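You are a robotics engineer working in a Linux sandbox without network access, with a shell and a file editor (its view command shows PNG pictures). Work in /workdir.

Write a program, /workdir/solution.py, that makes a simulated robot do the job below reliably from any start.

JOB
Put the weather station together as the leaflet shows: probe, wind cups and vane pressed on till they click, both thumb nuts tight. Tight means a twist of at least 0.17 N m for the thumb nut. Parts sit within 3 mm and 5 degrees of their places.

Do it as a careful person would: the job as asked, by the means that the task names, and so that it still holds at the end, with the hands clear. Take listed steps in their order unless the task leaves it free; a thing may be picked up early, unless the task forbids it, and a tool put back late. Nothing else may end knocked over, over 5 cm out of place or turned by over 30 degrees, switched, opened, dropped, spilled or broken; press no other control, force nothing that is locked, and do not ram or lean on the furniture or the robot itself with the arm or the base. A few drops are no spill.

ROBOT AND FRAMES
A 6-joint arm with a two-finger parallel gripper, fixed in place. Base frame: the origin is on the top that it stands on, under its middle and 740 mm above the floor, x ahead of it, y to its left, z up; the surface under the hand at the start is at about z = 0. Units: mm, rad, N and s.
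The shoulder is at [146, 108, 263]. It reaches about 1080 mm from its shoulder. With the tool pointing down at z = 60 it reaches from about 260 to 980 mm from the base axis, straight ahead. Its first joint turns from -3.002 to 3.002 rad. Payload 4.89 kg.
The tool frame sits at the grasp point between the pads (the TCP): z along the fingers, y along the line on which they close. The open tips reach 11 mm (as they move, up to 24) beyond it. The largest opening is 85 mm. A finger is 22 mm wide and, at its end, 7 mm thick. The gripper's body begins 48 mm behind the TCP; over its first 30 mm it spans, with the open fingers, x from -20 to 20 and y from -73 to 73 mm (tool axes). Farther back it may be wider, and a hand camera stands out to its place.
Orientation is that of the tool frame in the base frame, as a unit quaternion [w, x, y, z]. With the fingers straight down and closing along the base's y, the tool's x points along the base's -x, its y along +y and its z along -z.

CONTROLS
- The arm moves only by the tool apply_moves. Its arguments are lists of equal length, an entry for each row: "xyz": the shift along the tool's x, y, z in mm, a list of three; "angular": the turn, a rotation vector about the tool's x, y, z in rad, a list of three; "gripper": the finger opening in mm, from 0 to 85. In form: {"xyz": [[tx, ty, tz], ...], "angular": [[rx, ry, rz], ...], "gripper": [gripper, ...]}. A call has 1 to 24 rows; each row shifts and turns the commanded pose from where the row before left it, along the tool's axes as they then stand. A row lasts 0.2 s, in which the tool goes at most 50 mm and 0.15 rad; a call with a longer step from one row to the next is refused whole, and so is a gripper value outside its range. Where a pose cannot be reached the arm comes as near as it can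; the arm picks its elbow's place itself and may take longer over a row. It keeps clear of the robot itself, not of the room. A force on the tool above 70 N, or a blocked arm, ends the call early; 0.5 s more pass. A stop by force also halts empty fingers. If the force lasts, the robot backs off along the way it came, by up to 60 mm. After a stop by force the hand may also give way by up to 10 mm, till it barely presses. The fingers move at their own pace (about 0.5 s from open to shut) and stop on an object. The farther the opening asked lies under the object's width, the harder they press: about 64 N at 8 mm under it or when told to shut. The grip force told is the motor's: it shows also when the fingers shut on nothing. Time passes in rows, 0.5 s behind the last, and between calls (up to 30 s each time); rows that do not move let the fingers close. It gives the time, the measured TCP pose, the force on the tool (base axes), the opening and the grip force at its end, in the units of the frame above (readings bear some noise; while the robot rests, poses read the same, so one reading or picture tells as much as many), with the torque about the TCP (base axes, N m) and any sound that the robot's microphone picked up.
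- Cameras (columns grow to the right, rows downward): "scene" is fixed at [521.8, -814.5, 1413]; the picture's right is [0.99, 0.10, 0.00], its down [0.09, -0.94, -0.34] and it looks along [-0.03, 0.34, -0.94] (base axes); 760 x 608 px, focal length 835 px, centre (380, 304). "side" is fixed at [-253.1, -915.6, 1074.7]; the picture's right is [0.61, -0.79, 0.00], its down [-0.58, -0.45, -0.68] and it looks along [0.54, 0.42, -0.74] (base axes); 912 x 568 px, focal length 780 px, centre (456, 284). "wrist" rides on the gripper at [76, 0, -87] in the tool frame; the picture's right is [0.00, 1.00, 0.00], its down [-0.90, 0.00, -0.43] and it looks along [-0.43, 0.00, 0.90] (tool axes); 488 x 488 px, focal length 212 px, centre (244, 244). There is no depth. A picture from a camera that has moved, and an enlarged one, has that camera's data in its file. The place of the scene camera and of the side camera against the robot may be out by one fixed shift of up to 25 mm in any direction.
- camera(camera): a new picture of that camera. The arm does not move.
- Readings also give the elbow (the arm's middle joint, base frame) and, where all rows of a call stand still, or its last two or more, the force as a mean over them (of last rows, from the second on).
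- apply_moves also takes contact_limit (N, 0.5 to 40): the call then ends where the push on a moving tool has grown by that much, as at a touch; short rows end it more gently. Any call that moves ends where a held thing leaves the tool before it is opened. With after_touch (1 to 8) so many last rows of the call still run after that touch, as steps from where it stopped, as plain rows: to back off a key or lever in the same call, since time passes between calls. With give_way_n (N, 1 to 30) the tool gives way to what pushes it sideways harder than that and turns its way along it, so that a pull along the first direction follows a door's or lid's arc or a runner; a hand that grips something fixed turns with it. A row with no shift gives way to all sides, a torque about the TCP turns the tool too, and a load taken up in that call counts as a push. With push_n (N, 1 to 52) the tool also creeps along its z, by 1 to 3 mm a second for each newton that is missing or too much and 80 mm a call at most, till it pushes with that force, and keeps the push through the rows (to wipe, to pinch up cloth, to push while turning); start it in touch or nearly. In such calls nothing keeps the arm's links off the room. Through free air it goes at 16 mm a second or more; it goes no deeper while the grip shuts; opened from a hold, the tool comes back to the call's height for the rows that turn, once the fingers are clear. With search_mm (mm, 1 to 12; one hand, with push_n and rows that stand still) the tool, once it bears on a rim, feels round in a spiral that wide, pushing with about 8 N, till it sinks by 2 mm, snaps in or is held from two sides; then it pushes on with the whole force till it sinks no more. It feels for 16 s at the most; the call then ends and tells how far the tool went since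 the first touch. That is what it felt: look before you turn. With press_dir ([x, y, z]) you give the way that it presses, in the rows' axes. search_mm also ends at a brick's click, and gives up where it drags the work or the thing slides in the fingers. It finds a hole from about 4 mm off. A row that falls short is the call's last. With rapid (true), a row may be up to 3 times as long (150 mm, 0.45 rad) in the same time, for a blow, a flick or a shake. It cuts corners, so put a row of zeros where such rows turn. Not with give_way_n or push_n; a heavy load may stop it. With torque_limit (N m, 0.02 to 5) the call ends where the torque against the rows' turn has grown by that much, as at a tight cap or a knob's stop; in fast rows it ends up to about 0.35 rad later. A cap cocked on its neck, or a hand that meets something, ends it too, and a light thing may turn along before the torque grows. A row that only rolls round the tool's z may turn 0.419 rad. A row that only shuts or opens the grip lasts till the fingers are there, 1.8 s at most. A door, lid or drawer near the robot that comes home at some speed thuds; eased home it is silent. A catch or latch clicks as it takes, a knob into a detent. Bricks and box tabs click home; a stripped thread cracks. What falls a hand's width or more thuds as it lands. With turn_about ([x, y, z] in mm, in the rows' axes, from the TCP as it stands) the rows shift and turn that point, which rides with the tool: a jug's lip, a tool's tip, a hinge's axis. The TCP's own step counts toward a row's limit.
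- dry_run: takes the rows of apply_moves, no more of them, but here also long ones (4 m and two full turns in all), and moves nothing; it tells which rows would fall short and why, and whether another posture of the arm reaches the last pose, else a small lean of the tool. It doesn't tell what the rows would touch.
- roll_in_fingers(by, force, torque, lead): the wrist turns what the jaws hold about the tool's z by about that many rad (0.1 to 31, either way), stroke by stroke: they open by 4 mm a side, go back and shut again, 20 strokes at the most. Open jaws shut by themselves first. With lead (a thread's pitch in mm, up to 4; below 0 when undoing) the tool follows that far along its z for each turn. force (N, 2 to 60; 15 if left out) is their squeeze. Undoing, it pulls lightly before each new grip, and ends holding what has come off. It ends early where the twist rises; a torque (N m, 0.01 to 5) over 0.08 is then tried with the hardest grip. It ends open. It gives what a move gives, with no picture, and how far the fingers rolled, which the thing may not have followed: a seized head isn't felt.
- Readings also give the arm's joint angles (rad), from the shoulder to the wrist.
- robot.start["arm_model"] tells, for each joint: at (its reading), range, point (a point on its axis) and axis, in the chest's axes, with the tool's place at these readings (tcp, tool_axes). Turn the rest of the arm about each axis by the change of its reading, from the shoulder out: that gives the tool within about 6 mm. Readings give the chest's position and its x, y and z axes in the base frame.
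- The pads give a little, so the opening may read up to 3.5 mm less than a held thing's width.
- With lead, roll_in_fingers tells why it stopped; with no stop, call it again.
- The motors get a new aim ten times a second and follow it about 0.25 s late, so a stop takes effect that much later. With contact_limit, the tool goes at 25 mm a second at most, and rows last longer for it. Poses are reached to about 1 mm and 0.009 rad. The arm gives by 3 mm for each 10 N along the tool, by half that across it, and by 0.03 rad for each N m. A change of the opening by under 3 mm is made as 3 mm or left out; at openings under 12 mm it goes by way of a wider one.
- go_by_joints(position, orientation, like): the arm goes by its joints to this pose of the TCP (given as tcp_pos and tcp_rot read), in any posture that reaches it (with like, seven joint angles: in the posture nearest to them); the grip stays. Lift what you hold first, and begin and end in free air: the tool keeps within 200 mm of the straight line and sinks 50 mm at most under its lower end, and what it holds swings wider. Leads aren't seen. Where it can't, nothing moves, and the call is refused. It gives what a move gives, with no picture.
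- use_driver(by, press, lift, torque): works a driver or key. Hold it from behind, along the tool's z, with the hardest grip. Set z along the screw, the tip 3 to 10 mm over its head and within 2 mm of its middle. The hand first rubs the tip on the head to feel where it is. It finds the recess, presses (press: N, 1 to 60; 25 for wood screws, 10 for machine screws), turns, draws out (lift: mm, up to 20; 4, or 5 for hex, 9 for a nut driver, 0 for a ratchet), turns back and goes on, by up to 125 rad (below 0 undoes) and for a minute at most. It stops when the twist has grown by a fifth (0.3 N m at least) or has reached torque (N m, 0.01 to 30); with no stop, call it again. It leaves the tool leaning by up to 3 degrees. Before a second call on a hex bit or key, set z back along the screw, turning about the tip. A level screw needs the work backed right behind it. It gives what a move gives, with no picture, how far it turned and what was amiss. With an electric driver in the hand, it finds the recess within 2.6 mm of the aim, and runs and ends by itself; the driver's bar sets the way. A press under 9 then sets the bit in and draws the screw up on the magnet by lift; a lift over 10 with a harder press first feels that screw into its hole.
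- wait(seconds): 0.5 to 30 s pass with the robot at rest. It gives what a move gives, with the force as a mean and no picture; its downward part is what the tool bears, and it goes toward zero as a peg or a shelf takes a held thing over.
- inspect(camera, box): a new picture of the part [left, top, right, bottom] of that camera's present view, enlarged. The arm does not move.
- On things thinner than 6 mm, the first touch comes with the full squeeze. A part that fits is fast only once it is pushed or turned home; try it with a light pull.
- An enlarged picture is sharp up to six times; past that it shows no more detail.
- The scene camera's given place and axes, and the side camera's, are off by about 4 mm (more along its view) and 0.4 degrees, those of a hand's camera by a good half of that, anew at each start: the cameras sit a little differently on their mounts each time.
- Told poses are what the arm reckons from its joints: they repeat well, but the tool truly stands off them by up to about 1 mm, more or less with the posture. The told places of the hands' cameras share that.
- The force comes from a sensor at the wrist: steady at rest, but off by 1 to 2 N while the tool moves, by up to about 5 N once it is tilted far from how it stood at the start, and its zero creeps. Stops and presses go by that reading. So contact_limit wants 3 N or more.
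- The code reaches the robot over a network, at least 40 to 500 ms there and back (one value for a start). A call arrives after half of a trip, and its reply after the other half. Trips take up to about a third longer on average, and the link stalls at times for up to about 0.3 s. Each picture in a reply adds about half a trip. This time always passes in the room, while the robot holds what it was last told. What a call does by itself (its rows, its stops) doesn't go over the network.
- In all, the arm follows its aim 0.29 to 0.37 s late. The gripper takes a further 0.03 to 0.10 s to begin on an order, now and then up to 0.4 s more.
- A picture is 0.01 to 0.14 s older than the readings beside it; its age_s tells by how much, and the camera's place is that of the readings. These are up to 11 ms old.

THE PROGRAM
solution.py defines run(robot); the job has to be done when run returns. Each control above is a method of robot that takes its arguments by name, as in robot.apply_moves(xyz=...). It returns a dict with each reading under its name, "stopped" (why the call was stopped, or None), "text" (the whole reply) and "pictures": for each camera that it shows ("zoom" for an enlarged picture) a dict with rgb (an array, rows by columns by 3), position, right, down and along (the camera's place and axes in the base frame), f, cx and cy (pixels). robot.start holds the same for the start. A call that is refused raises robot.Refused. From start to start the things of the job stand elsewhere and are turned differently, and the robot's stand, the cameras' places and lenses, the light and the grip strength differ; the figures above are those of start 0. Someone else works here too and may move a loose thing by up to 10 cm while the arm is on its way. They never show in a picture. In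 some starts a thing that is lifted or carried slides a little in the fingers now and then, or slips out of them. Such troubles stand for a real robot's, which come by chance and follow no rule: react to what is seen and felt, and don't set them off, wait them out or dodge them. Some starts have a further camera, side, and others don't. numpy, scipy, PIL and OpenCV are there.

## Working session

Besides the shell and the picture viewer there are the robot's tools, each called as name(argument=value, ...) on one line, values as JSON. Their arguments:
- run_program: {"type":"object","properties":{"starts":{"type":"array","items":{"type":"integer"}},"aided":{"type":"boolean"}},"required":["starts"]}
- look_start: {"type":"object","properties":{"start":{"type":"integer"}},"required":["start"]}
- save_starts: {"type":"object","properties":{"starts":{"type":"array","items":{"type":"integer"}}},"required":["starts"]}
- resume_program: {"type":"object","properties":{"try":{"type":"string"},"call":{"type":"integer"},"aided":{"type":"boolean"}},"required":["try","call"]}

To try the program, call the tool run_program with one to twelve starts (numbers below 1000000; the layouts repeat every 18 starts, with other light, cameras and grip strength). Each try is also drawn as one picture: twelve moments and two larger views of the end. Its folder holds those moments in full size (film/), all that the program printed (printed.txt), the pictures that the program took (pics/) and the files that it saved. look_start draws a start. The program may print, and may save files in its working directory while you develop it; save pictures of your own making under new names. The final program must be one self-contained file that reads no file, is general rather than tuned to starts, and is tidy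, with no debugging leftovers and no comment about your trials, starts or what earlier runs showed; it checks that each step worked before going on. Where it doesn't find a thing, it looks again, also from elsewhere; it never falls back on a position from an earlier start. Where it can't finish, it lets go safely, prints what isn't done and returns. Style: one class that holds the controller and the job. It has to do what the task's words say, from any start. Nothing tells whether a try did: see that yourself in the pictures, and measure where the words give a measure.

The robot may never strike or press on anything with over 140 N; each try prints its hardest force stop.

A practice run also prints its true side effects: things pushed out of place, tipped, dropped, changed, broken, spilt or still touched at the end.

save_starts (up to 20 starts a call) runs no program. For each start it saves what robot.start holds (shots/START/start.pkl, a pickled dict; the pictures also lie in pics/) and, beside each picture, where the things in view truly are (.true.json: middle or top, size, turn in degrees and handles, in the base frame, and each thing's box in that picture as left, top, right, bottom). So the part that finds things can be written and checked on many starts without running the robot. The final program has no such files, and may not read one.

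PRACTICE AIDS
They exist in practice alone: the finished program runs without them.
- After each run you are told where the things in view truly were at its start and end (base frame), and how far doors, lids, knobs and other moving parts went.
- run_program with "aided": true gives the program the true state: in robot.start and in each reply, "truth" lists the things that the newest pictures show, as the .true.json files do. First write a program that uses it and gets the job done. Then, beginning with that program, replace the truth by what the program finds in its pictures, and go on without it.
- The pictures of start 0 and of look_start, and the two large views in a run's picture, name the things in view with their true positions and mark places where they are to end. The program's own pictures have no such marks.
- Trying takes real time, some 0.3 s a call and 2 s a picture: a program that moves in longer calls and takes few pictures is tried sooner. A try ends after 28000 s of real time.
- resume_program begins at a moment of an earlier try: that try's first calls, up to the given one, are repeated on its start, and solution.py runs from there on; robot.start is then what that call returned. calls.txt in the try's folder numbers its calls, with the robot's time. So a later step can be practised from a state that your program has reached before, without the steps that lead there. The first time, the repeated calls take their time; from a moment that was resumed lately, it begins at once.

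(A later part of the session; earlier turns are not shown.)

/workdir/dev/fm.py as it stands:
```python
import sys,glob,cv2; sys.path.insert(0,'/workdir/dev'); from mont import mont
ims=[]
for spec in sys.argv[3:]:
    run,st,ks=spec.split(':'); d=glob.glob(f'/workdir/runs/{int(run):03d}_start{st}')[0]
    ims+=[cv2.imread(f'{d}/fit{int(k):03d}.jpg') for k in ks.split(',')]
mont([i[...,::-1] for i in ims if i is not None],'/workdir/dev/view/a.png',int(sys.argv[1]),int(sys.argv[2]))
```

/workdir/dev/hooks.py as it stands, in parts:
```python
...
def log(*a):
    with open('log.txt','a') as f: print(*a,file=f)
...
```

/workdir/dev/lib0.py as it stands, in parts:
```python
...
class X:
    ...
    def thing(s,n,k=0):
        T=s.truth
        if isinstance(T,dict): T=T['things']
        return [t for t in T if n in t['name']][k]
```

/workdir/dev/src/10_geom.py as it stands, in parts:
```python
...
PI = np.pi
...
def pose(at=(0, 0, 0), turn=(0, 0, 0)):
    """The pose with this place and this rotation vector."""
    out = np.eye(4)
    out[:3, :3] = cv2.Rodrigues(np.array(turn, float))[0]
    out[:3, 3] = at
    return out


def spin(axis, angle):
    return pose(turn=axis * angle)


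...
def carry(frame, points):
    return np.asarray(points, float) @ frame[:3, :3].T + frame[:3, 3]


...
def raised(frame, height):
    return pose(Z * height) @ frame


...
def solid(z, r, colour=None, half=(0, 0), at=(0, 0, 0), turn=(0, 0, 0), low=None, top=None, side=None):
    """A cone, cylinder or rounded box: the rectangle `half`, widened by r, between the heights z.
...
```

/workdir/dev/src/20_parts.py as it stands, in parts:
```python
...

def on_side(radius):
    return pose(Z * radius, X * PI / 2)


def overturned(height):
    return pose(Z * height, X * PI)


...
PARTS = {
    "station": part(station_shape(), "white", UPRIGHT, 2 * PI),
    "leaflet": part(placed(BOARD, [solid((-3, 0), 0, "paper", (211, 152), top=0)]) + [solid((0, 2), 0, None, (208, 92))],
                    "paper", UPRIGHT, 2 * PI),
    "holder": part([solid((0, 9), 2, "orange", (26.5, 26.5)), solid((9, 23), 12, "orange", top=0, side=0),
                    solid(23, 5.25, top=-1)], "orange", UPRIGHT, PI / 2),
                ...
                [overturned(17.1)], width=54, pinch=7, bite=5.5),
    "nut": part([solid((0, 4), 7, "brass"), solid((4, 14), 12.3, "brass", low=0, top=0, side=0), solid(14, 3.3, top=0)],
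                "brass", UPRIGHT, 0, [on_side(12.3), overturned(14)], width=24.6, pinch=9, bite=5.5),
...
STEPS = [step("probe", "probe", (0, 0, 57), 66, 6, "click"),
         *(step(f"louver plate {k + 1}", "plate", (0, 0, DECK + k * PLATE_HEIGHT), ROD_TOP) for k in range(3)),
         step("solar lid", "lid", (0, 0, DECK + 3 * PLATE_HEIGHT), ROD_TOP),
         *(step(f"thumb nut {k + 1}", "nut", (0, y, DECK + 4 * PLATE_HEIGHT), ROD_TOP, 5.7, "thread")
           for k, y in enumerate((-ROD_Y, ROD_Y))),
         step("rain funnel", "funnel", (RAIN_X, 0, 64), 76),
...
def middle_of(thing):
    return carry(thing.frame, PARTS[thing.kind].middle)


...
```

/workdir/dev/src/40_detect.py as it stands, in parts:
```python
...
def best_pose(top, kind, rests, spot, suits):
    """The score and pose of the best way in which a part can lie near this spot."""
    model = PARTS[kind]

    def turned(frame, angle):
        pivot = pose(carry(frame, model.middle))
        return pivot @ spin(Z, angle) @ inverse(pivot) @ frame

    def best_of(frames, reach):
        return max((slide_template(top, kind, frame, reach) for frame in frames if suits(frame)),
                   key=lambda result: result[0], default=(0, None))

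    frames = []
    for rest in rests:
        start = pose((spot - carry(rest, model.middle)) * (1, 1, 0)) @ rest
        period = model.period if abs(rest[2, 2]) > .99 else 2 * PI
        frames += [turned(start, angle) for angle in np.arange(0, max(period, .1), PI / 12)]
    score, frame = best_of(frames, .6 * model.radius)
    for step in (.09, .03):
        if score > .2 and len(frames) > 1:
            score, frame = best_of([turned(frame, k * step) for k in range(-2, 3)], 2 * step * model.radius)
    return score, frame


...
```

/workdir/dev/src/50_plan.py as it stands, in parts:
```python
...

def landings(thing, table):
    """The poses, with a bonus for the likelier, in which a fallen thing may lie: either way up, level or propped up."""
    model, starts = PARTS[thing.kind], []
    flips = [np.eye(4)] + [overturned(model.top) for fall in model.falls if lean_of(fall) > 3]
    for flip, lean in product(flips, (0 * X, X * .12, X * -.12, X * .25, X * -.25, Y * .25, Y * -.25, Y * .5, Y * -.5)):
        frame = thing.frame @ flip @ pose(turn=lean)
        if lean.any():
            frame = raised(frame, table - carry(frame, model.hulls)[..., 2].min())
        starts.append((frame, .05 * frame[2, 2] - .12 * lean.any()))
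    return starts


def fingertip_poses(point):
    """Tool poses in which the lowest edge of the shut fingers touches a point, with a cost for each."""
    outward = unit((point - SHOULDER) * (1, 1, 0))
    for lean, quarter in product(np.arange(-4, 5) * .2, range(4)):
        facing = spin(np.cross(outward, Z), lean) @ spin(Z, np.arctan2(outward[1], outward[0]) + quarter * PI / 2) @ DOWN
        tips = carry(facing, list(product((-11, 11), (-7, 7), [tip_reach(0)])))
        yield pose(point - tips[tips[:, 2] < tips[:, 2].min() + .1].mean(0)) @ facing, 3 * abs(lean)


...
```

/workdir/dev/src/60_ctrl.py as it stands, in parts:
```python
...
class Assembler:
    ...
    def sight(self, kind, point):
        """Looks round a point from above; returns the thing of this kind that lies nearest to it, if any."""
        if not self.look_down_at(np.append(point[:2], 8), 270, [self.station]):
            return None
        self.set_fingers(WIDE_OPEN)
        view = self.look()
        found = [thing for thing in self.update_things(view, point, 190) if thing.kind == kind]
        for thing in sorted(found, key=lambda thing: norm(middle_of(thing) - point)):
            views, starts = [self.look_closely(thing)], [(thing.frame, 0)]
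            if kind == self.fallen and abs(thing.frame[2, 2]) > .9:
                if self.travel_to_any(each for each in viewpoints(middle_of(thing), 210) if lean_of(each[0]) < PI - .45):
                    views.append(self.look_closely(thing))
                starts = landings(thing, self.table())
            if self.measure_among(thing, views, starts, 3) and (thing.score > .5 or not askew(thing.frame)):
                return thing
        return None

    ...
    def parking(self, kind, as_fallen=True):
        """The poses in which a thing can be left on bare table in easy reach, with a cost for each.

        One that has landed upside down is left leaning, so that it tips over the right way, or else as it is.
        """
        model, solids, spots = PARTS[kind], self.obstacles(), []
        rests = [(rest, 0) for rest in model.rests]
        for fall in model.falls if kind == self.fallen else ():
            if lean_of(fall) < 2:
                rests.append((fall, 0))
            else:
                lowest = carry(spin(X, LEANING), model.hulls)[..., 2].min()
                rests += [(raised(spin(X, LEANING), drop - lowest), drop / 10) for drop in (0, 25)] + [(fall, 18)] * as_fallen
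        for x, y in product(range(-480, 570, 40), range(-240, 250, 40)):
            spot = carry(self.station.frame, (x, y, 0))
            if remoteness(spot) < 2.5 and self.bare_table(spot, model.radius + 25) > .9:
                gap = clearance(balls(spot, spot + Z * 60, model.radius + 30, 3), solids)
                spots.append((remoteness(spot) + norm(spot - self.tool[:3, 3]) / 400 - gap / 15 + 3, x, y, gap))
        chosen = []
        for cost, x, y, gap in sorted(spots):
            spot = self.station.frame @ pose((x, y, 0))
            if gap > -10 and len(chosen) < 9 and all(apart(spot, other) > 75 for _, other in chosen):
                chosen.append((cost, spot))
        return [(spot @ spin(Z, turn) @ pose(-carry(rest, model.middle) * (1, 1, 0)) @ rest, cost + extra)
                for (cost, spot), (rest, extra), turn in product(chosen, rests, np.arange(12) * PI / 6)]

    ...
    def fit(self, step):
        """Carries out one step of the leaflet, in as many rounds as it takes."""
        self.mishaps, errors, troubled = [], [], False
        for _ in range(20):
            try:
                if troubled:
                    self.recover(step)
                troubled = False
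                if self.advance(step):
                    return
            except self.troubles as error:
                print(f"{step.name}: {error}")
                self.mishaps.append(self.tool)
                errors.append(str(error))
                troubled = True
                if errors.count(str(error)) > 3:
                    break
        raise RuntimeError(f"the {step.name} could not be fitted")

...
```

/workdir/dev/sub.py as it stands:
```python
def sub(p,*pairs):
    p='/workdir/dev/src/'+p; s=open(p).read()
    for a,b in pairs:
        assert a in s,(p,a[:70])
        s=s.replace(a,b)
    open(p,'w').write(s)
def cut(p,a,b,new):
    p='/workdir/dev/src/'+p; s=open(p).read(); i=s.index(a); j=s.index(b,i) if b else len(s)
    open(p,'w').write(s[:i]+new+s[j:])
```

run_program(starts=[146,147,148,150,151,152,155,156], aided=true)

```text
start 146: the program ran to its end; ended at 662 s after 418 calls; force stops 0; side effects: none; picture: runs/041_start146/film.png
truly, at the start (base frame, mm): weather station base middle [600.0, 122.0, 66.0], turned -136.0 degrees; louver plate middle [233.0, -118.0, 8.0], turned -47.0 degrees; louver plate middle [465.0, -98.0, 8.0], turned -110.0 degrees; louver plate middle [436.0, -232.0, 8.0], turned 8.0 degrees; solar lid middle [213.0, -297.0, 9.0], turned 15.0 degrees; rain funnel middle [571.0, 272.0, 30.0], turned -2.0 degrees; temperature probe middle [560.0, -70.0, 8.0], turned -99.0 degrees; thumb nut middle [438.0, 89.0, 7.0], turned -120.0 degrees; thumb nut middle [688.0, 37.0, 7.0], turned 0.0 degrees; wind cup wheel middle [871.0, 290.0, 25.0], turned -53.0 degrees; wind vane middle [796.0, 480.0, 14.0], turned 171.0 degrees; weather station leaflet middle [380.0, 412.0, 133.0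], turned 58.0 degrees; probe holder middle [361.0, -7.0, 12.0], turned 45.0 degrees
truly, at the end (base frame, mm): weather station base middle [600.0, 122.0, 66.0], turned -136.0 degrees; louver plate middle [631.0, 151.0, 96.0], turned 44.0 degrees; louver plate middle [631.0, 152.0, 80.0], turned -136.0 degrees; louver plate middle [631.0, 151.0, 64.0], turned 44.0 degrees; solar lid middle [630.0, 151.0, 113.0], turned 44.0 degrees; rain funnel middle [569.0, 93.0, 94.0], turned -78.0 degrees; temperature probe middle [631.0, 151.0, 81.0], turned -136.0 degrees; thumb nut middle [653.0, 128.0, 133.0], turned 167.0 degrees; thumb nut middle [609.0, 174.0, 133.0], turned -16.0 degrees; wind cup wheel middle [723.0, 224.0, 120.0], turned -16.0 degrees; wind vane middle [490.0, 16.0, 120.0], turned -137.0 degrees; probe holder middle [361.0, -7.0, 12.0], turned 45.0 degrees
thumb nut 2: stopped in row 14: the held thing left the tool; the commanded pose is now the measured one
The weather station is assembled.

start 147: the program ran to its end; ended at 676 s after 402 calls; force stops 0; side effects: none; picture: runs/041_start147/film.png
truly, at the start (base frame, mm): weather station base middle [529.0, 215.0, 66.0], turned 20.0 degrees; louver plate middle [287.0, -71.0, 8.0], turned 46.0 degrees; louver plate middle [461.0, -73.0, 8.0], turned 38.0 degrees; louver plate middle [384.0, -210.0, 8.0], turned 4.0 degrees; solar lid middle [225.0, -228.0, 9.0], turned -132.0 degrees; rain funnel middle [827.0, 210.0, 30.0], turned -163.0 degrees; temperature probe middle [448.0, -145.0, 8.0], turned 143.0 degrees; thumb nut middle [650.0, 72.0, 7.0], turned -51.0 degrees; thumb nut middle [718.0, 121.0, 7.0], turned 9.0 degrees; wind cup wheel middle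 [826.0, 402.0, 25.0], turned 126.0 degrees; wind vane middle [617.0, 559.0, 14.0], turned -131.0 degrees; probe holder middle [361.0, -7.0, 12.0], turned 45.0 degrees
truly, at the end (base frame, mm): weather station base middle [529.0, 215.0, 66.0], turned 20.0 degrees; louver plate middle [489.0, 200.0, 96.0], turned 20.0 degrees; louver plate middle [490.0, 200.0, 64.0], turned 20.0 degrees; louver plate middle [490.0, 200.0, 80.0], turned 20.0 degrees; solar lid middle [490.0, 200.0, 113.0], turned 21.0 degrees; rain funnel middle [569.0, 230.0, 94.0], turned -143.0 degrees; temperature probe middle [489.0, 200.0, 80.0], turned 94.0 degrees; thumb nut middle [478.0, 230.0, 133.0], turned -28.0 degrees; thumb nut middle [500.0, 170.0, 133.0], turned 31.0 degrees; wind cup wheel middle [376.0, 171.0, 120.0], turned 141.0 degrees; wind vane middle [672.0, 268.0, 120.0], turned 19.0 degrees
probe: the probe is no longer where it was
The weather station is assembled.

start 148: the program ran to its end; ended at 1194 s after 623 calls; force stops 0; side effects: none; picture: runs/041_start148/film.png
truly, at the start (base frame, mm): weather station base middle [482.0, 88.0, 66.0], turned 46.0 degrees; louver plate middle [243.0, -151.0, 8.0], turned 62.0 degrees; louver plate middle [460.0, -122.0, 8.0], turned 172.0 degrees; louver plate middle [343.0, -274.0, 8.0], turned 45.0 degrees; solar lid middle [194.0, -318.0, 9.0], turned 58.0 degrees; rain funnel middle [660.0, 256.0, 30.0], turned 121.0 degrees; temperature probe middle [375.0, -234.0, 8.0], turned 33.0 degrees; thumb nut middle [798.0, 140.0, 7.0], turned -83.0 degrees; thumb nut middle [661.0, 122.0, 7.0], turned -137.0 degrees; wind cup wheel middle [856.0, 282.0, 25.0], turned 61.0 degrees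; wind vane middle [677.0, 448.0, 14.0], turned 71.0 degrees; weather station leaflet middle [281.0, 309.0, 133.0], turned 45.0 degrees
truly, at the end (base frame, mm): 
louver plate 1: the plate is no longer where it was
thumb nut 1: stopped in row 8: the held thing left the tool; the commanded pose is now the measured one
thumb nut 1: stopped in row 4: the held thing left the tool; the commanded pose is now the measured one
thumb nut 1: no loose nut is to be seen
thumb nut 2: no loose nut is to be seen
thumb nut 2: no loose nut is to be seen
thumb nut 2: stopped in row 2: the held thing left the tool; the commanded pose is now the measured one
thumb nut 2: no loose nut is to be seen
thumb nut 2: the nut is no longer where it was
thumb nut 2: no loose nut is to be seen
Stopped: the thumb nut 2 could not be fitted. Not done: thumb nut 2, rain funnel, wind cups, wind vane.

start 150: the program ran to its end; ended at 594 s after 388 calls; force stops 0; side effects: none; picture: runs/041_start150/film.png
truly, at the start (base frame, mm): weather station base middle [318.0, -494.0, 66.0], turned 92.0 degrees; louver plate middle [356.0, -910.0, 8.0], turned -87.0 degrees; louver plate middle [171.0, -589.0, 8.0], turned -111.0 degrees; louver plate middle [374.0, -725.0, 8.0], turned 84.0 degrees; solar lid middle [213.0, -978.0, 9.0], turned -1.0 degrees; rain funnel middle [164.0, -456.0, 30.0], turned 142.0 degrees; temperature probe middle [391.0, -801.0, 8.0], turned -159.0 degrees; thumb nut middle [450.0, -318.0, 7.0], turned -178.0 degrees; thumb nut middle [405.0, -534.0, 7.0], turned 1.0 degrees; wind cup wheel middle [370.0, -214.0, 25.0], turned -109.0 degrees; wind vane middle [341.0, -70.0, 14.0], turned -22.0 degrees
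truly, at the end (base frame, mm): weather station base middle [318.0, -494.0, 66.0], turned 92.0 degrees; louver plate middle [320.0, -536.0, 96.0], turned -88.0 degrees; louver plate middle [319.0, -536.0, 64.0], turned -88.0 degrees; louver plate middle [319.0, -536.0, 80.0], turned 92.0 degrees; solar lid middle [320.0, -536.0, 113.0], turned 92.0 degrees; rain funnel middle [317.0, -451.0, 94.0], turned 113.0 degrees; temperature probe middle [319.0, -537.0, 80.0], turned 92.0 degrees; thumb nut middle [288.0, -538.0, 133.0], turned 155.0 degrees; thumb nut middle [351.0, -535.0, 133.0], turned 3.0 degrees; wind cup wheel middle [312.0, -654.0, 120.0], turned -148.0 degrees; wind vane middle [313.0, -342.0, 120.0], turned 91.0 degrees; weather station leaflet middle [-32.0, -446.0, 133.0], turned 94.0 degrees
The weather station is assembled.

start 151: the program ran to its end; ended at 655 s after 414 calls; force stops 0; side effects: none; picture: runs/041_start151/film.png
truly, at the start (base frame, mm): weather station base middle [523.0, 185.0, 66.0], turned 46.0 degrees; louver plate middle [291.0, 126.0, 8.0], turned -46.0 degrees; louver plate middle [473.0, -52.0, 8.0], turned -37.0 degrees; louver plate middle [310.0, -126.0, 8.0], turned 51.0 degrees; solar lid middle [238.0, -234.0, 9.0], turned 142.0 degrees; rain funnel middle [488.0, 381.0, 30.0], turned -88.0 degrees; temperature probe middle [365.0, 220.0, 8.0], turned -78.0 degrees; thumb nut middle [514.0, 33.0, 7.0], turned -78.0 degrees; thumb nut middle [549.0, 70.0, 7.0], turned -147.0 degrees; wind cup wheel middle [670.0, 106.0, 25.0], turned -24.0 degrees; wind vane middle [865.0, 442.0, 14.0], turned -69.0 degrees; probe holder middle [325.0, 28.0, 12.0], turned 45.0 degrees
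truly, at the end (base frame, mm): weather station base middle [523.0, 185.0, 66.0], turned 46.0 degrees; louver plate middle [494.0, 154.0, 80.0], turned -134.0 degrees; louver plate middle [494.0, 155.0, 64.0], turned -134.0 degrees; louver plate middle [494.0, 155.0, 96.0], turned 46.0 degrees; solar lid middle [494.0, 154.0, 113.0], turned -133.0 degrees; rain funnel middle [553.0, 216.0, 94.0], turned -161.0 degrees; temperature probe middle [494.0, 154.0, 81.0], turned -137.0 degrees; thumb nut middle [471.0, 177.0, 133.0], turned -150.0 degrees; thumb nut middle [517.0, 132.0, 133.0], turned -159.0 degrees; wind cup wheel middle [427.0, 85.0, 120.0], turned 46.0 degrees; wind vane middle [629.0, 295.0, 120.0], turned 47.0 degrees; weather station leaflet middle [286.0, 438.0, 133.0], turned 40.0 degrees
The weather station is assembled.

start 152: the program ran to its end; ended at 701 s after 403 calls; force stops 0; side effects: none; picture: runs/041_start152/film.png
truly, at the start (base frame, mm): weather station base middle [576.0, 163.0, 66.0], turned 42.0 degrees; louver plate middle [242.0, -302.0, 8.0], turned 90.0 degrees; louver plate middle [414.0, -73.0, 8.0], turned -51.0 degrees; louver plate middle [463.0, -179.0, 8.0], turned 35.0 degrees; solar lid middle [328.0, -230.0, 9.0], turned -132.0 degrees; rain funnel middle [507.0, 311.0, 30.0], turned 18.0 degrees; temperature probe middle [571.0, 2.0, 8.0], turned 41.0 degrees; thumb nut middle [735.0, 65.0, 7.0], turned 147.0 degrees; thumb nut middle [381.0, 119.0, 7.0], turned -122.0 degrees; wind cup wheel middle [773.0, 349.0, 25.0], turned 50.0 degrees; wind vane middle [813.0, 484.0, 14.0], turned -53.0 degrees; weather station leaflet middle [303.0, 371.0, 133.0], turned 52.0 degrees
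truly, at the end (base frame, mm): weather station base middle [576.0, 162.0, 66.0], turned 42.0 degrees; louver plate middle [544.0, 134.0, 96.0], turned 42.0 degrees; louver plate middle [545.0, 134.0, 80.0], turned -138.0 degrees; louver plate middle [544.0, 134.0, 64.0], turned 42.0 degrees; solar lid middle [545.0, 134.0, 113.0], turned -138.0 degrees; rain funnel middle [607.0, 191.0, 94.0], turned -30.0 degrees; temperature probe middle [544.0, 134.0, 81.0], turned -124.0 degrees; thumb nut middle [565.0, 110.0, 133.0], turned 99.0 degrees; thumb nut middle [523.0, 158.0, 133.0], turned -170.0 degrees; wind cup wheel middle [472.0, 70.0, 120.0], turned 42.0 degrees; wind vane middle [690.0, 264.0, 120.0], turned 41.0 degrees; weather station leaflet middle [303.0, 371.0, 133.0], turned 52.0 degrees
The weather station is assembled.

start 155: the program ran to its end; ended at 616 s after 386 calls; force stops 0; side effects: none; picture: runs/041_start155/film.png
truly, at the start (base frame, mm): weather station base middle [483.0, 65.0, 66.0], turned 52.0 degrees; louver plate middle [296.0, 88.0, 8.0], turned 62.0 degrees; louver plate middle [356.0, -161.0, 8.0], turned 46.0 degrees; louver plate middle [232.0, -214.0, 8.0], turned -155.0 degrees; solar lid middle [182.0, -385.0, 9.0], turned -71.0 degrees; rain funnel middle [634.0, 275.0, 30.0], turned -107.0 degrees; temperature probe middle [474.0, -187.0, 8.0], turned -21.0 degrees; thumb nut middle [430.0, 179.0, 7.0], turned -66.0 degrees; thumb nut middle [691.0, 96.0, 7.0], turned -69.0 degrees; wind cup wheel middle [786.0, 253.0, 25.0], turned 47.0 degrees; wind vane middle [606.0, 437.0, 14.0], turned -144.0 degrees; probe holder middle [290.0, -78.0, 12.0], turned 45.0 degrees
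truly, at the end (base frame, mm): weather station base middle [483.0, 65.0, 66.0], turned 52.0 degrees; louver plate middle [457.0, 31.0, 96.0], turned 52.0 degrees; louver plate middle [457.0, 31.0, 64.0], turned 52.0 degrees; louver plate middle [457.0, 31.0, 80.0], turned -129.0 degrees; solar lid middle [457.0, 31.0, 113.0], turned 52.0 degrees; rain funnel middle [510.0, 98.0, 94.0], turned 179.0 degrees; temperature probe middle [457.0, 31.0, 80.0], turned -129.0 degrees; thumb nut middle [432.0, 51.0, 133.0], turned -102.0 degrees; thumb nut middle [482.0, 11.0, 133.0], turned -110.0 degrees; wind cup wheel middle [397.0, -44.0, 120.0], turned 52.0 degrees; wind vane middle [578.0, 184.0, 120.0], turned 51.0 degrees; weather station leaflet middle [292.0, 346.0, 133.0], turned 48.0 degrees
The weather station is assembled.

start 156: the program ran to its end; ended at 572 s after 387 calls; force stops 0; side effects: none; picture: runs/041_start156/film.png
truly, at the start (base frame, mm): weather station base middle [567.0, 131.0, 66.0], turned 46.0 degrees; louver plate middle [222.0, -8.0, 8.0], turned 118.0 degrees; louver plate middle [566.0, -51.0, 8.0], turned -31.0 degrees; louver plate middle [354.0, -136.0, 8.0], turned -40.0 degrees; solar lid middle [323.0, -288.0, 9.0], turned -134.0 degrees; rain funnel middle [533.0, 366.0, 30.0], turned 23.0 degrees; temperature probe middle [656.0, 58.0, 8.0], turned -27.0 degrees; thumb nut middle [466.0, 193.0, 7.0], turned 54.0 degrees; thumb nut middle [447.0, 256.0, 7.0], turned -175.0 degrees; wind cup wheel middle [849.0, 200.0, 25.0], turned -7.0 degrees; wind vane middle [963.0, 429.0, 14.0], turned -115.0 degrees; weather station leaflet middle [371.0, 422.0, 133.0], turned 45.0 degrees
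truly, at the end (base frame, mm): weather station base middle [567.0, 131.0, 66.0], turned 46.0 degrees; louver plate middle [538.0, 101.0, 96.0], turned 46.0 degrees; louver plate middle [538.0, 101.0, 64.0], turned -134.0 degrees; louver plate middle [538.0, 100.0, 80.0], turned 46.0 degrees; solar lid middle [538.0, 101.0, 113.0], turned -133.0 degrees; rain funnel middle [596.0, 162.0, 94.0], turned -51.0 degrees; temperature probe middle [537.0, 101.0, 81.0], turned -134.0 degrees; thumb nut middle [514.0, 123.0, 133.0], turned 7.0 degrees; thumb nut middle [561.0, 79.0, 133.0], turned 110.0 degrees; wind cup wheel middle [465.0, 8.0, 120.0], turned -74.0 degrees; wind vane middle [672.0, 241.0, 120.0], turned 46.0 degrees; weather station leaflet middle [371.0, 422.0, 133.0], turned 45.0 degrees
louver plate 3: the plate is no longer where it was
The weather station is assembled.
```

```bash
cd /workdir; python3 dev/sm.py 41 148 | sed -E 's/( h\.[0-9]+){18}/ MULTI/g' | cut -c1-1500; python3 dev/sm.py 41 146 147 150 151 152 155 156 | sed -E 's/( h\.[0-9]+){18}/ MULTI/g' | grep -E "^==|^probe|^vane|RECOVER" | cut -c1-420; ls runs/041_start148/film | head -20
```

```text
== 041_start148
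 fin.93 .92 leaflet [281.5 306.4] 45.2 .96 leaflet [310.6 339.4] 45.1 SURVEY .75 CALIBRATE cal.77 reg.73 station [452. 58.2 0.3] 46.3  t89
probe#36: .91 .88 h.85 L53 | .79 h.83 h.24 H [-0. -0.7 6.9] SNAP f15 among 0.84 lean 0.7 seen [-0.1 0.3 57.1] -90.0 lean 0.7 [1] t63
1#75: .98 .00 [the plate is no longer where it was') tcp [ 459. -121. 67.] F [-0.3 -0] RECOVER .69 .99 .99 h.88 L0 | .93 h.86 h.61 H [-0.3 -0.6 -0.3] 1 seen [-0.4 -0.8 56. ] -0.2 t57
2#117: 1 .94 h.91 L18 | .63 h.78 h.72 H [0. -0.4 -0.3] 1 seen [-0.2 -0.2 72. ] 0.1 t40
3#148: SURVEY .94 .92 h.97 L6 | .71 h.76 h.32 H [0.5 0.2 -0.5] .98 seen [-0.5 -0. 88. ] 179.5 t53
lid#181: .97 .94 h.93 L6 | .78 h.81 h.05 H [0.1 0.2 0.1] .95 seen [-0.1 -0.2 104. ] 0.1 t47
1#215: .57 .93 h.98 L0 | [stopped in row 8: the held thing left the tool; the commanded pose is ] RECOVER .59 .18 .26 .17 SURVEY .17 .15 f57 among 0.84 lean 179.7 .85 h.63 L55 PUT_DOWN .93 .96 h.99 L53 | [stopped in row 4: the held thing left the tool; the commanded pose is ] RECOVER .70 .33 .19 .18 .18 SURVEY .25 .27 .21 .23 .22 .29 .21 .19 [no loose nut is to be seen') tcp [738. 558. 188.] F [ 0.2 -0.4 0. ]] RECOVER .75 .22 .19 f80 among 0.9 lean 0.6 .94 h.94 L0 | .83 h.88 h.37 H [0.7 -0.1 -1.1] .63 seen [-0.2 -31.9 125.7] -90.0 t281
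2#398: .36 SURVEY .21 .23 .29 .29 [no loose nut is to be seen') tcp [737. 558. 189.] F [-0.1 -0.7 0. ]] RECOVER .61 .18 SURVEY .23 .21 .25 .16 [no loose nut is to be seen') tcp [718. 564. 190.] F [ 0.2 -0.4 -0.2]] RECOVER .68 f100 among 0.66 lean 180.0 .90 [stopped in row 2: the held thing left the tool; the commanded pose is ] RECOVER .58 SURVEY .29 .26 .21 [no loose nut is to be seen') tcp [752. 544. 189.] F [-0.4 -0.5 -0.7]] RECOVER .63 .35 SURVEY .14 .37 .13 [the nut is no longer where it was') tcp [727. 86. 52.] F [-2. 1.5 0. ]] RECOVER .68 .15 SURVEY .24 .25 .23 [no loose nut is to be seen') tcp [697. 559. 188.] F [-0.1 -0.4 -0.1]] .69 leaflet [310.4 340.6] 44.9 .76 leaflet [280.7 309. ] 45.0 TRUTH []
== 041_start146
probe#25: .89 leaflet [381.6 410. ] 57.9 .93 .93 h.98 L53 | .76 h.95 h.36 H [-0.2 0.3 6.9] SNAP f16 among 0.8 lean 0.6 seen [-0.1 -0. 57.2] -90.0 lean 0.6 [0] t73
2#235: .77 .96 h.97 L0 | THUD [stopped in row 14: the held thing left the tool; the commanded pose is] RECOVER .61 f63 among 0.88 lean 0.0 .94 h.99 L12 | .66 h.99 h.48 H [0.5 0.3 0.2] .71 seen [-0.4 31.9 125.7] 150.0 t69
vane#372: .72 .81 h.78 L11 | .62 h.77 h.39 H [0.3 -0. 2.2] .75 seen [195. -0.8 96.6] -0.2 fast False PRESS_HOME top 0.76 SNAP .71 seen [194.8 -0.6 95. ] -0.3 t87 TRUTH []
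== 041_start147
probe#27: .93 .91 h1 L15 PUT_DOWN .85 .00 [the probe is no longer where it was') tcp [533. -14. 59.] F [-0.7 0.9 ] RECOVER .73 .95 .96 h.99 L53 | .83 h.96 h.23 .75 h.95 h.67 H [-0.1 -0.2 7.5] SNAP f23 among 0.76 lean 0.0 seen [0.2 0. 57.1] 90.0 lean 0.0 [0] t138
vane#349: .73 .81 h.85 L40 | .90 h.76 h.22 H [-0.1 -0. 1. ] .81 seen [194.6 0.8 96.6] -1.0 fast False PRESS_HOME top 1.53 SNAP .80 seen [194.9 0.4 95. ] -1.0 t107 TRUTH []
== 041_start150
probe#25: .66 leaflet [-30.9 -445.7] 94.0 .89 .98 h.91 L53 | .78 h.89 h.55 H [-0.1 0.1 7.5] SNAP f16 among 0.81 lean 1.0 seen [-0.1 -0.1 57.1] -90.0 lean 1.0 [1] t72
vane#333: .68 .76 h.76 L54 | .75 h.64 h.37 H [0.3 -0.6 1. ] .72 seen [195.3 -0. 96.6] -0.8 fast False PRESS_HOME top 1.05 SNAP .76 seen [194.9 -0. 95. ] -0.8 t93 TRUTH 
== 041_start151
probe#25: .93 leaflet [286.7 436.9] 39.9 .90 .97 h.99 L39 | .76 h.94 h.09 H [-0.4 -0.2 7. ] SNAP f16 among 0.78 lean 0.8 seen [0.1 -0.1 57.2] 90.0 lean 0.8 [1] t70
vane#321: SURVEY .87 .77 h.70 L23 | .25 .53 MULTI h.38 h.28 .25 .45 MULTI h.25 h.31 H [0.2 0.5 3.6] .44 seen [194.8 -0.3 96.6] -179.8 fast False .56 h.75 L0 | .58 h.86 h.14 H [0.3 -0.2 1.8] .81 seen [194.8 -0.1 96.6] 0.5 fast False PRESS_HOME top 1.24 SNAP .78 seen [195.2 0. 95. ] 0.4 t178 TRUTH 
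== 041_start152
probe#25: .96 leaflet [305.3 368.6] 52.1 .98 .92 h.97 L53 | .88 h.97 h.20 H [-0.1 -0.1 6.4] SNAP f16 among 0.81 lean 0.3 seen [0.4 -0.3 57.2] 90.0 lean 0.3 [1] t68
vane#325: .76 .75 h.65 L23 | .45 h.81 h.34 H [-0.2 -0. 2.2] .70 seen [195.5 0.6 96.6] 149.8 fast False .68 h.77 L0 | .54 h.66 h.15 H [0.2 0.2 1.2] .72 seen [195.3 0.1 96.6] -0.8 fast False PRESS_HOME top 0.78 SNAP .74 seen [194.7 -0.1 95. ] -0.8 t150 TRUTH []
== 041_start155
probe#25: .84 leaflet [294.4 340.9] 48.1 .83 .93 h.98 L53 | .64 h.98 h.32 H [0. 0.3 6.2] SNAP f15 among 0.78 lean 1.7 seen [-0.4 0.2 57.2] 90.0 lean 1.7 [2] t60
vane#336: .60 .68 h.69 L56 | .66 h.75 h.36 H [0.3 -0.1 1.4] .65 seen [194.8 0.6 96.6] -0.3 fast False PRESS_HOME top 1.44 SNAP .62 seen [194.9 0.4 95. ] -0.4 t94 TRUTH 
== 041_start156
probe#25: .70 leaflet [370.8 421.8] 45.0 .93 .93 h.98 L53 | .84 h.95 h.24 H [-0.2 0.4 6.9] SNAP f16 among 0.78 lean 0.5 seen [-0.1 -0. 57.3] 90.0 lean 0.5 [0] t65
3#118: .98 .00 [the plate is no longer where it was') tcp [250. 8. 63.] F [ 0. -0.4 0.] RECOVER .73 .96 1 h.99 L32 | .64 h.78 h.11 H [0.6 -0.1 -0.3] 1 seen [0.4 -0.2 88. ] 0.2 t65
vane#331: .87 .90 h.94 L54 | .67 h.87 h.14 H [-0.1 0.1 1.4] .82 seen [195. 0.6 96.6] -0.5 fast False PRESS_HOME top 1.64 SNAP .80 seen [195.1 0.8 95. ] -0.6 t101 TRUTH []
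00_0s.png
01_38s.png
02_128s.png
03_203s.png
04_303s.png
05_421s.png
06_610s.png
07_695s.png
08_792s.png
09_931s.png
10_1084s.png
11_1194s.png
```

```bash
cd /workdir; sed -n '/>fit thumb nut 1/,$p' runs/041_start148/log.txt | grep -v "^>survey\|^>recover" | cut -c1-190 | head -90; python3 dev/fm.py 4 330 41:148:52,53,54,55,57,58,60,61,64,65,66,67,100,101,108,109
```

```text
>fit thumb nut 1 #215
>find nut #215
  fit47 measure 0.57 [-0.49  0.15 -0.  ] [0.    0.    0.001] 
  at [661. 122.   7.] r 613.0
>pick nut  #219
  fit48 measure 0.93 [-0.09  0.25 -0.  ] [-0.  0.  0.] 
  fit49 refit 0.98 [0.51 0.45 0.55] [ 0.001  0.009 -0.   ] 
  width 23.9 lean 0.0
>set_on thumb nut 1  #232
>check_station thumb nut 1  #232
  #233 t393.2 apply_moves {} z[616.6, 85.7, 75.3] F[0.5, 0.1, 0.0] T[0.01, 0.09, 0.01] w16.7 stop=stopped in row 8: the held thing left the tool {}
!check_station RuntimeError('stopped in row 8: the held thing left the tool; the commanded pose is now the measured one') tcp [617.  86.  75.] F [0.5 0.1 0. ]
!set_on RuntimeError('stopped in row 8: the held thing left the tool; the commanded pose is now the measured one') tcp [617.  86.  75.] F [0.5 0.1 0. ]
  fit50 measure 0.59 [-0.48  1.04  0.  ] [-0.     0.     0.001] 
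>find nut #239
  fit51 measure 0.18 [-1.41 -1.56 -0.  ] [-0.    -0.    -0.064] 
  fit52 measure 0.26 [-2.31 -0.48 -0.  ] [ 0.    -0.    -0.023] 
  fit53 measure 0.17 [ 0.91 -0.1   0.  ] [-0.    -0.     0.065] 
  fit54 measure 0.17 [-0.99 -0.02 -0.  ] [ 0.    -0.     0.081] 
  fit55 measure 0.15 [-0.98 -0.23 -0.  ] [0.    0.    0.028] 
  fit57 among 0.84 [0. 0. 0.] [] 
  among 0.84 lean 179.7
  at [605.  58.   7.] r 548.0
>pick nut  #265
  fit58 measure 0.85 [ 0.22  0.22 -0.  ] [-0.     0.     0.001] 
  fit59 refit 0.63 [-0.12 -0.29  0.06] [-0.     0.004 -0.001] 
  width 24.5 lean 55.0
>put_down thumb nut 1 #281
  #284 t491.0 apply_moves {'contact_limit': 4} z[637.3, 21.9, 25.9] F[1.0, -1.8, -0.1] T[0.31, 0.01, 0.13] w24.5 stop=stopped in row 1: TOUCH {}
>find nut #286
  fit60 measure 0.93 [-0.06 -0.2  -0.  ] [ 0.    -0.     0.017] 
  at [652.  33.  13.] r 593.0
>pick nut  #290
  fit61 measure 0.96 [-0.04  0.06 -0.  ] [-0.  0.  0.] 
  fit62 refit 0.99 [-0.1   0.73  0.1 ] [ 0.003  0.01  -0.005] 
  width 23.9 lean 53.0
>set_on thumb nut 1  #301
>check_station thumb nut 1  #301
  #302 t516.1 apply_moves {} z[682.3, 48.7, 64.9] F[-0.7, 1.7, -0.2] T[-0.16, -0.1, 0.17] w16.7 stop=stopped in row 4: the held thing left the tool {}
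!check_station RuntimeError('stopped in row 4: the held thing left the tool; the commanded pose is now the measured one') tcp [682.  49.  65.] F [-0.7  1.7 -0.2]
!set_on RuntimeError('stopped in row 4: the held thing left the tool; the commanded pose is now the measured one') tcp [682.  49.  65.] F [-0.7  1.7 -0.2]
  fit63 measure 0.70 [-0.42  0.6   0.  ] [0.    0.    0.001] 
>find nut #308
  fit64 measure 0.33 [-0.52  0.32  0.  ] [-0.     0.     0.055] 
  fit65 measure 0.19 [ 0.46 -0.99 -0.  ] [ 0.    -0.     0.086] 
  fit66 measure 0.18 [-0.55 -0.03 -0.  ] [0.    0.    0.014] 
  fit67 measure 0.18 [ 0.54 -0.33  0.  ] [ 0.    -0.    -0.013] 
  fit68 measure 0.25 [ 1.46 -0.45  0.  ] [-0.    -0.    -0.007] 
  fit69 measure 0.27 [0.45 0.68 0.  ] [-0.     0.    -0.108] 
  fit70 measure 0.21 [-0.73 -0.18 -0.  ] [ 0.    -0.    -0.021] 
  fit71 measure 0.23 [ 0.48 -0.35  0.  ] [ 0.    -0.    -0.049] 
  fit72 measure 0.22 [ 0.62 -1.88  0.  ] [-0.     0.     0.197] 
  fit73 measure 0.29 [-1.36  0.63 -0.  ] [-0.    0.    0.08] 
  fit74 measure 0.21 [0.05 0.77 0.  ] [ 0.     0.    -0.047] 
  fit75 measure 0.19 [ 1.27 -0.63 -0.  ] [-0.     0.    -0.022] 
!find RuntimeError('no loose nut is to be seen') tcp [738. 558. 188.] F [ 0.2 -0.4  0. ]
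  fit76 measure 0.75 [-0.18  0.56  0.  ] [ 0. -0.  0.] 
>find nut #363
  fit77 measure 0.22 [1.62 0.1  0.  ] [ 0.    -0.    -0.069] 
  fit78 measure 0.19 [1.78 0.89 0.  ] [-0.     0.     0.074] 
  fit80 among 0.89 [0. 0. 0.] [] 
  among 0.9 lean 0.6
  at [798. 141.   7.] r 751.0
>pick nut  #372
  fit81 measure 0.94 [ 0.05 -0.14 -0.  ] [ 0.     0.    -0.001] 
  fit82 refit 0.94 [-0.24  1.02  0.42] [ 0.002 -0.005  0.   ] 
  width 24.5 lean 0.0
>set_on thumb nut 1  #387
>check_station thumb nut 1  #387
  fit83 measure 0.83 [0.09 0.31 0.  ] [ 0. -0.  0.] 
  fit84 refit 0.88 [ 0.08 -0.82 -0.17] [-0.004 -0.011 -0.   ] 
  fit85 refit 0.37 [-0. -0. -0.] [-0.  0. -0.] 
  #394 t680.2 apply_moves {'contact_limit': 7} z[475.4, 35.8, 152.1] F[-0.3, -0.3, 0.1] T[0.0, -0.03, -0.01] w23.9 stop=stopped in row 1: TOUCH {}
  height [ 0.7 -0.1 -1.1]
>check_part thumb nut 1 #396
  fit86 measure 0.63 [-0.16 -0.08 -0.  ] [-0. -0.  0.] 
  seen [ -0.2 -31.9 125.7] -90.0 fast True
  real 281
STATE s6 call 398
>fit thumb nut 2 #398
>find nut #398
  fit87 measure 0.36 [ 1.92  3.02 -0.  ] [-0.     0.    -0.001] 
  fit88 measure 0.21 [ 0.14 -0.06  0.  ] [ 0.    -0.    -0.042] 
  fit89 measure 0.23 [-1.01  0.9  -0.  ] [-0.     0.     0.082] 
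  fit90 measure 0.29 [-1.28  1.26  0.  ] [ 0.    -0.     0.061] 
  fit91 measure 0.29 [-0.18 -0.63 -0.  ] [ 0.    -0.    -0.059] 
!find RuntimeError('no loose nut is to be seen') tcp [737. 558. 189.] F [-0.1 -0.7  0. ]
  fit92 measure 0.61 [-0.4   0.39  0.  ] [ 0.    -0.     0.002] 
>find nut #441
  fit93 measure 0.18 [-1.19  1.13  0.  ] [ 0.    -0.    -0.007] 
```

View /workdir/dev/view/a.png

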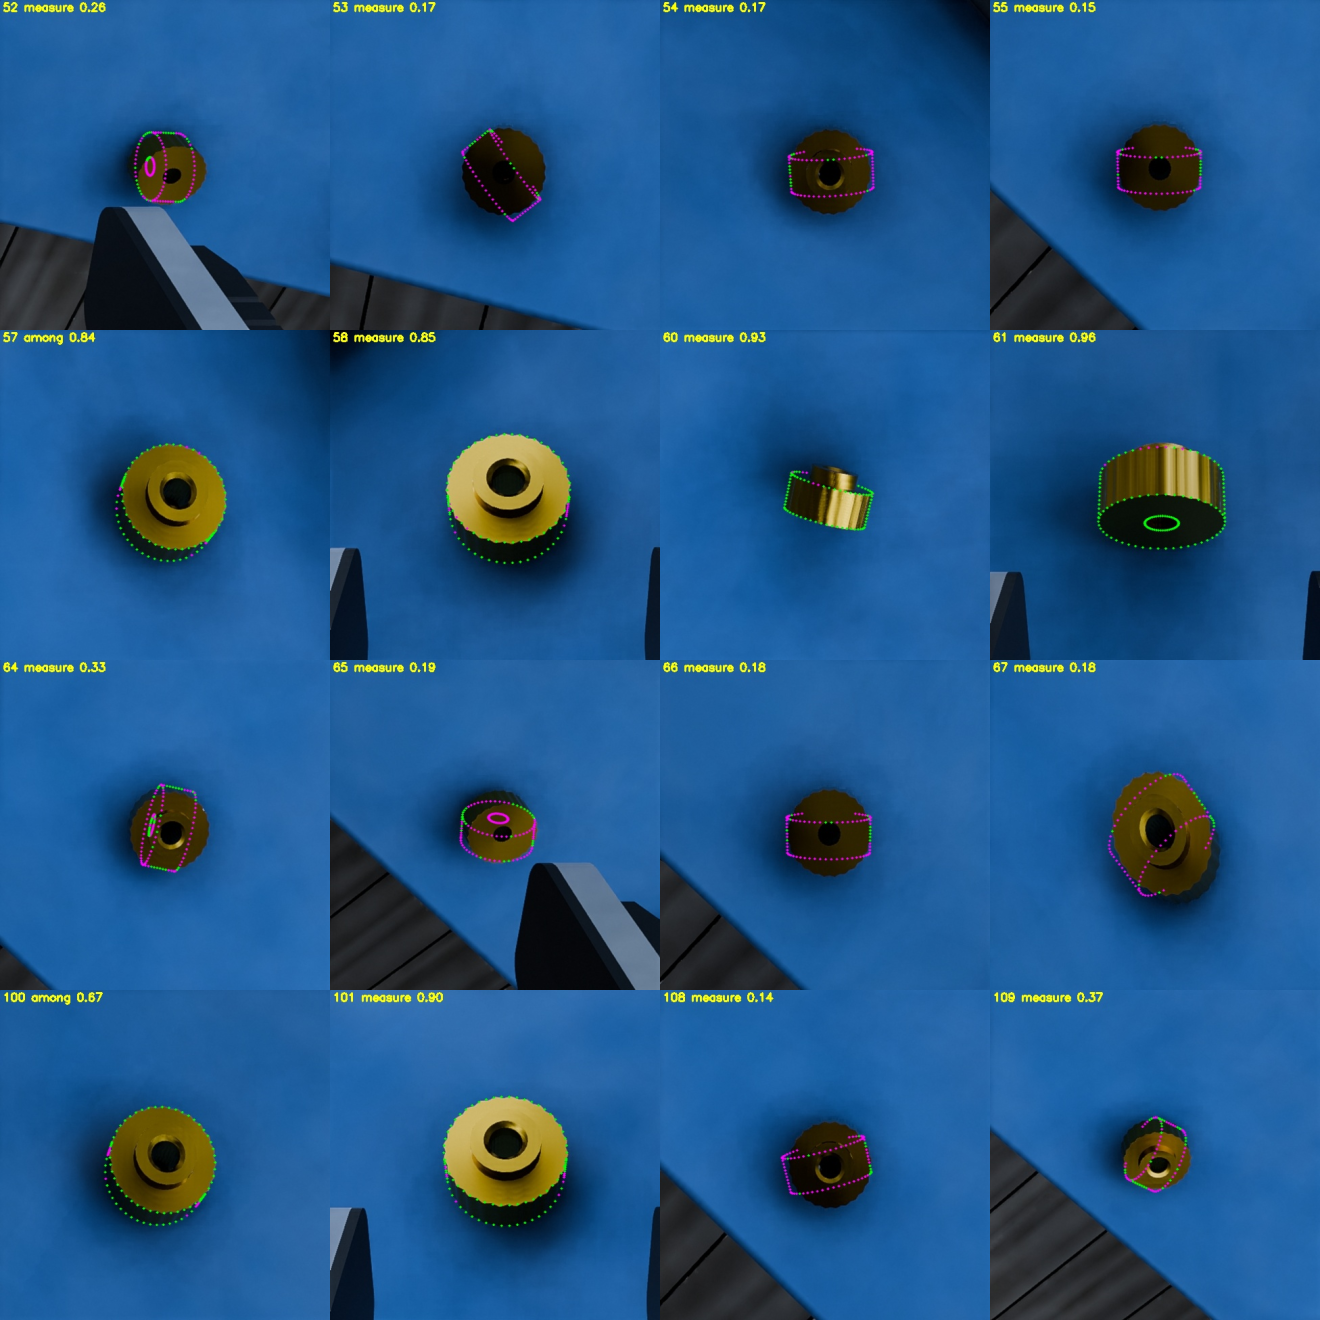

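```bash
cd /workdir; python3 - <<'E'
import glob,re,collections
n=0; C=collections.Counter()
for f in sorted(glob.glob('runs/*/log.txt')):
    if '034_' in f: continue
    step=None; out=[]; L=open(f).read().split('\n'); picks=0
    for i,l in enumerate(L):
        if l.startswith('>fit'): step=' '.join(l.split()[1:-1])
        if l.startswith('>pick'): C[l.split()[1]]+=1; picks+=1
        if l.startswith('  #') and 'left the tool' in l:
            z=re.search(r'z\[(.*?)\]',l).group(1).split(',')[2]
            nxt=next((m.strip() for m in L[i+1:i+40] if m.startswith('  among') or m.startswith('  at ') or m.startswith('  seen')),'')
            out.append(f'{step} z{z} -> {nxt[:34]}')
        m=re.match(r'  fit\d+ refit ([\d.]+) \[(.*?)\]',l)
        if m and float(m.group(1))>.6 and max(abs(float(x)) for x in m.group(2).split())>2.8: out.append(f'{step} slide {m.group(2)}')
    if picks>3: n+=1
    if out: print(f[5:17],out[:6])
print(n,C)
E
```

```text
024_start64/ ['probe slide  7.91 -0.39 -2.33', 'probe slide -0.25 -0.35 -2.86']
024_start69/ ['solar lid z 68.6 -> at [ 216. -882.    8.] r 896.0', 'wind cups slide -0.74 -0.73  4.91']
025_start74/ ['louver plate 2 slide  4.94 -0.24  5.09', 'louver plate 2 slide  3.51 -0.24 -2.5 ', 'louver plate 2 slide  4.84 -0.24 -1.69', 'louver plate 2 slide  5.97 -0.24 -0.64', 'louver plate 2 slide  0.01 -0.25  4.19', 'louver plate 2 slide  0.03 -0.24  4.16']
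025_start77/ ['louver plate 1 slide 3.74 1.18 7.3 ', 'louver plate 1 slide 3.5  1.18 0.67', 'louver plate 1 slide 4.65 1.18 1.69', 'louver plate 1 slide -1.24  1.22  6.5 ', 'louver plate 1 slide -1.21  1.22  6.45', 'louver plate 1 slide -6.11  1.25  7.57']
027_start92/ ['louver plate 2 z 142.8 -> at [ 497. -121.    8.] r 453.0', 'louver plate 2 z 145.7 -> at [658. 307.   8.] r 673.0', 'louver plate 2 slide  5.11 -1.27 -2.22', 'louver plate 2 slide  0.58 -1.26  3.86', 'louver plate 2 slide -4.4  -1.24  4.13']
027_start95/ ['rain funnel slide -4.96 -0.19  6.95', 'rain funnel slide -4.93 -0.19  0.97', 'rain funnel slide -3.65 -0.22  0.12']
031_start110 ['louver plate 1 slide -0.72  0.1   2.94']
031_start112 ['louver plate 3 z 179.0 -> at [509. -89.   9.] r 458.0']
033_start121 ['louver plate 3 slide -0.92  0.02  3.71', 'thumb nut 1 z 168.6 -> at [432. 235.   7.] r 440.0']
038_start145 ['louver plate 1 slide 6.1  0.67 0.07', 'louver plate 1 slide 1.15 0.69 5.92', 'louver plate 1 slide -3.87  0.71  5.92', 'louver plate 1 slide -3.76  0.72  4.92', 'louver plate 1 slide -4.98  0.73  1.11', 'louver plate 1 slide -3.88  0.72  0.  ']
038_start149 ['louver plate 1 slide  0.18 -1.26  2.94', 'louver plate 2 z 198.0 -> among 0.83 lean 13.3', 'louver plate 2 z 158.8 -> seen [ 0.1  0.6 72. ] -179.6 fast ', 'wind cups slide -0.04  0.82  6.58', 'wind vane z 166.0 -> at [246. -47.  14.] r 192.0', 'wind vane z 62.4 -> at [ 123. -763.   14.] r 766.0']
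038_start172 ['thumb nut 2 z 75.2 -> among 0.86 lean 0.9']
041_start146 ['thumb nut 2 z 204.5 -> among 0.88 lean 0.0']
041_start148 ['solar lid slide -0.12 -0.21  4.67', 'thumb nut 1 z 75.3 -> among 0.84 lean 179.7', 'thumb nut 1 z 64.9 -> among 0.9 lean 0.6', 'thumb nut 2 z 51.4 -> at [702.  40.  13.] r 643.0']
041_start151 ['wind vane slide  4.97  0.03 -3.29', 'wind vane slide -4.76 -0.07  2.16']
31 Counter({'plate': 110, 'nut': 62, 'probe': 51, 'vane': 50, 'lid': 31, 'wheel': 28, 'funnel': 26})
```

```bash
cd /workdir; cat > /tmp/e.py <<'E'
exec(open('/workdir/dev/sub.py').read())
cut('50_plan.py','def landings(','def fingertip_poses','''def landings(thing, table):
    """The poses, with a bonus for the likelier, in which a fallen thing may lie: on any side, level or propped up."""
    model, frames, starts = PARTS[thing.kind], [thing.frame], []
    if model.period == PI:
        frames.append(thing.frame @ overturned(model.top))
    elif model.period == 0:
        spot = pose(np.append(middle_of(thing)[:2], table))
        frames = [spot @ spin(Z, turn) @ centred(model, rest) for rest in model.rests + model.falls
                  for turn in (np.arange(12) * PI / 6 if abs(rest[2, 2]) < .9 else [0])]
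    for frame in frames:
        starts.append((frame, .05 * frame[2, 2]))
        for lean in (X * .12, X * .25, Y * .25, Y * .5) if abs(frame[2, 2]) > .9 else ():
            for propped in (frame @ pose(turn=lean), frame @ pose(turn=-lean)):
                starts.append((raised(propped, table - carry(propped, model.hulls)[..., 2].min()), .05 * frame[2, 2] - .12))
    return starts


''')
sub('20_parts.py',('''def on_side(radius):''','''def centred(model, rest):
    """The pose `rest`, shifted so that the part's middle lies over the origin."""
    return pose(-carry(rest, model.middle) * (1, 1, 0)) @ rest


def on_side(radius):'''),
('solid((0, 4), 7, "brass"), ','solid((0, 4), 7, "brass", low=0), '))
sub('40_detect.py',('start = pose((spot - carry(rest, model.middle)) * (1, 1, 0)) @ rest','start = pose(spot * (1, 1, 0)) @ centred(model, rest)'))
sub('60_ctrl.py',('spot @ spin(Z, turn) @ pose(-carry(rest, model.middle) * (1, 1, 0)) @ rest','spot @ spin(Z, turn) @ centred(model, rest)'),
('if kind == self.fallen and abs(thing.frame[2, 2]) > .9:','if kind == self.fallen and PARTS[kind].falls:'),
('for _ in range(20):','for _ in range(30):'))
E
python3 /tmp/e.py; grep -n "STATE" runs/041_start148/log.txt; cat > dev/e10.py <<'E'

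_run=run
def run(robot):
    del STEPS[7:]
    _run(robot)
E
dev/mk.sh dev/hooks.py dev/e6.py dev/e10.py; echo "041_start148 s6" > dev/resume.txt
```

```text
18:STATE s0 call 36
40:STATE s1 call 75
68:STATE s2 call 117
88:STATE s3 call 148
109:STATE s4 call 181
129:STATE s5 call 215
213:STATE s6 call 398
```

resume_program(try="041_start148", call=398, aided=true)

```text
start 148: the program ran to its end; ended at 842 s after 94 calls; force stops 0; side effects: none; picture: runs/042_start148/film.png
truly, at the start (base frame, mm): weather station base middle [482.0, 88.0, 66.0], turned 46.0 degrees; louver plate middle [243.0, -151.0, 8.0], turned 62.0 degrees; louver plate middle [460.0, -122.0, 8.0], turned 172.0 degrees; louver plate middle [343.0, -274.0, 8.0], turned 45.0 degrees; solar lid middle [194.0, -318.0, 9.0], turned 58.0 degrees; rain funnel middle [660.0, 256.0, 30.0], turned 121.0 degrees; temperature probe middle [375.0, -234.0, 8.0], turned 33.0 degrees; thumb nut middle [798.0, 140.0, 7.0], turned -83.0 degrees; thumb nut middle [661.0, 122.0, 7.0], turned -137.0 degrees; wind cup wheel middle [856.0, 282.0, 25.0], turned 61.0 degrees; wind vane middle [677.0, 448.0, 14.0], turned 71.0 degrees; weather station leaflet middle [281.0, 309.0, 133.0], turned 45.0 degrees
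truly, at the end (base frame, mm): weather station base middle [482.0, 88.0, 66.0], turned 46.0 degrees; louver plate middle [453.0, 57.0, 80.0], turned 46.0 degrees; louver plate middle [452.0, 57.0, 96.0], turned -134.0 degrees; louver plate middle [453.0, 57.0, 64.0], turned 46.0 degrees; solar lid middle [453.0, 58.0, 113.0], turned 46.0 degrees; rain funnel middle [660.0, 256.0, 30.0], turned 121.0 degrees; temperature probe middle [452.0, 57.0, 80.0], turned 46.0 degrees; thumb nut middle [476.0, 35.0, 133.0], turned -121.0 degrees; thumb nut middle [429.0, 80.0, 133.0], turned -149.0 degrees; wind cup wheel middle [856.0, 282.0, 25.0], turned 61.0 degrees; wind vane middle [677.0, 448.0, 14.0], turned 71.0 degrees; weather station leaflet middle [279.0, 310.0, 133.0], turned 45.0 degrees
thumb nut 2: stopped in row 2: the held thing left the tool; the commanded pose is now the measured one
The weather station is assembled.
```

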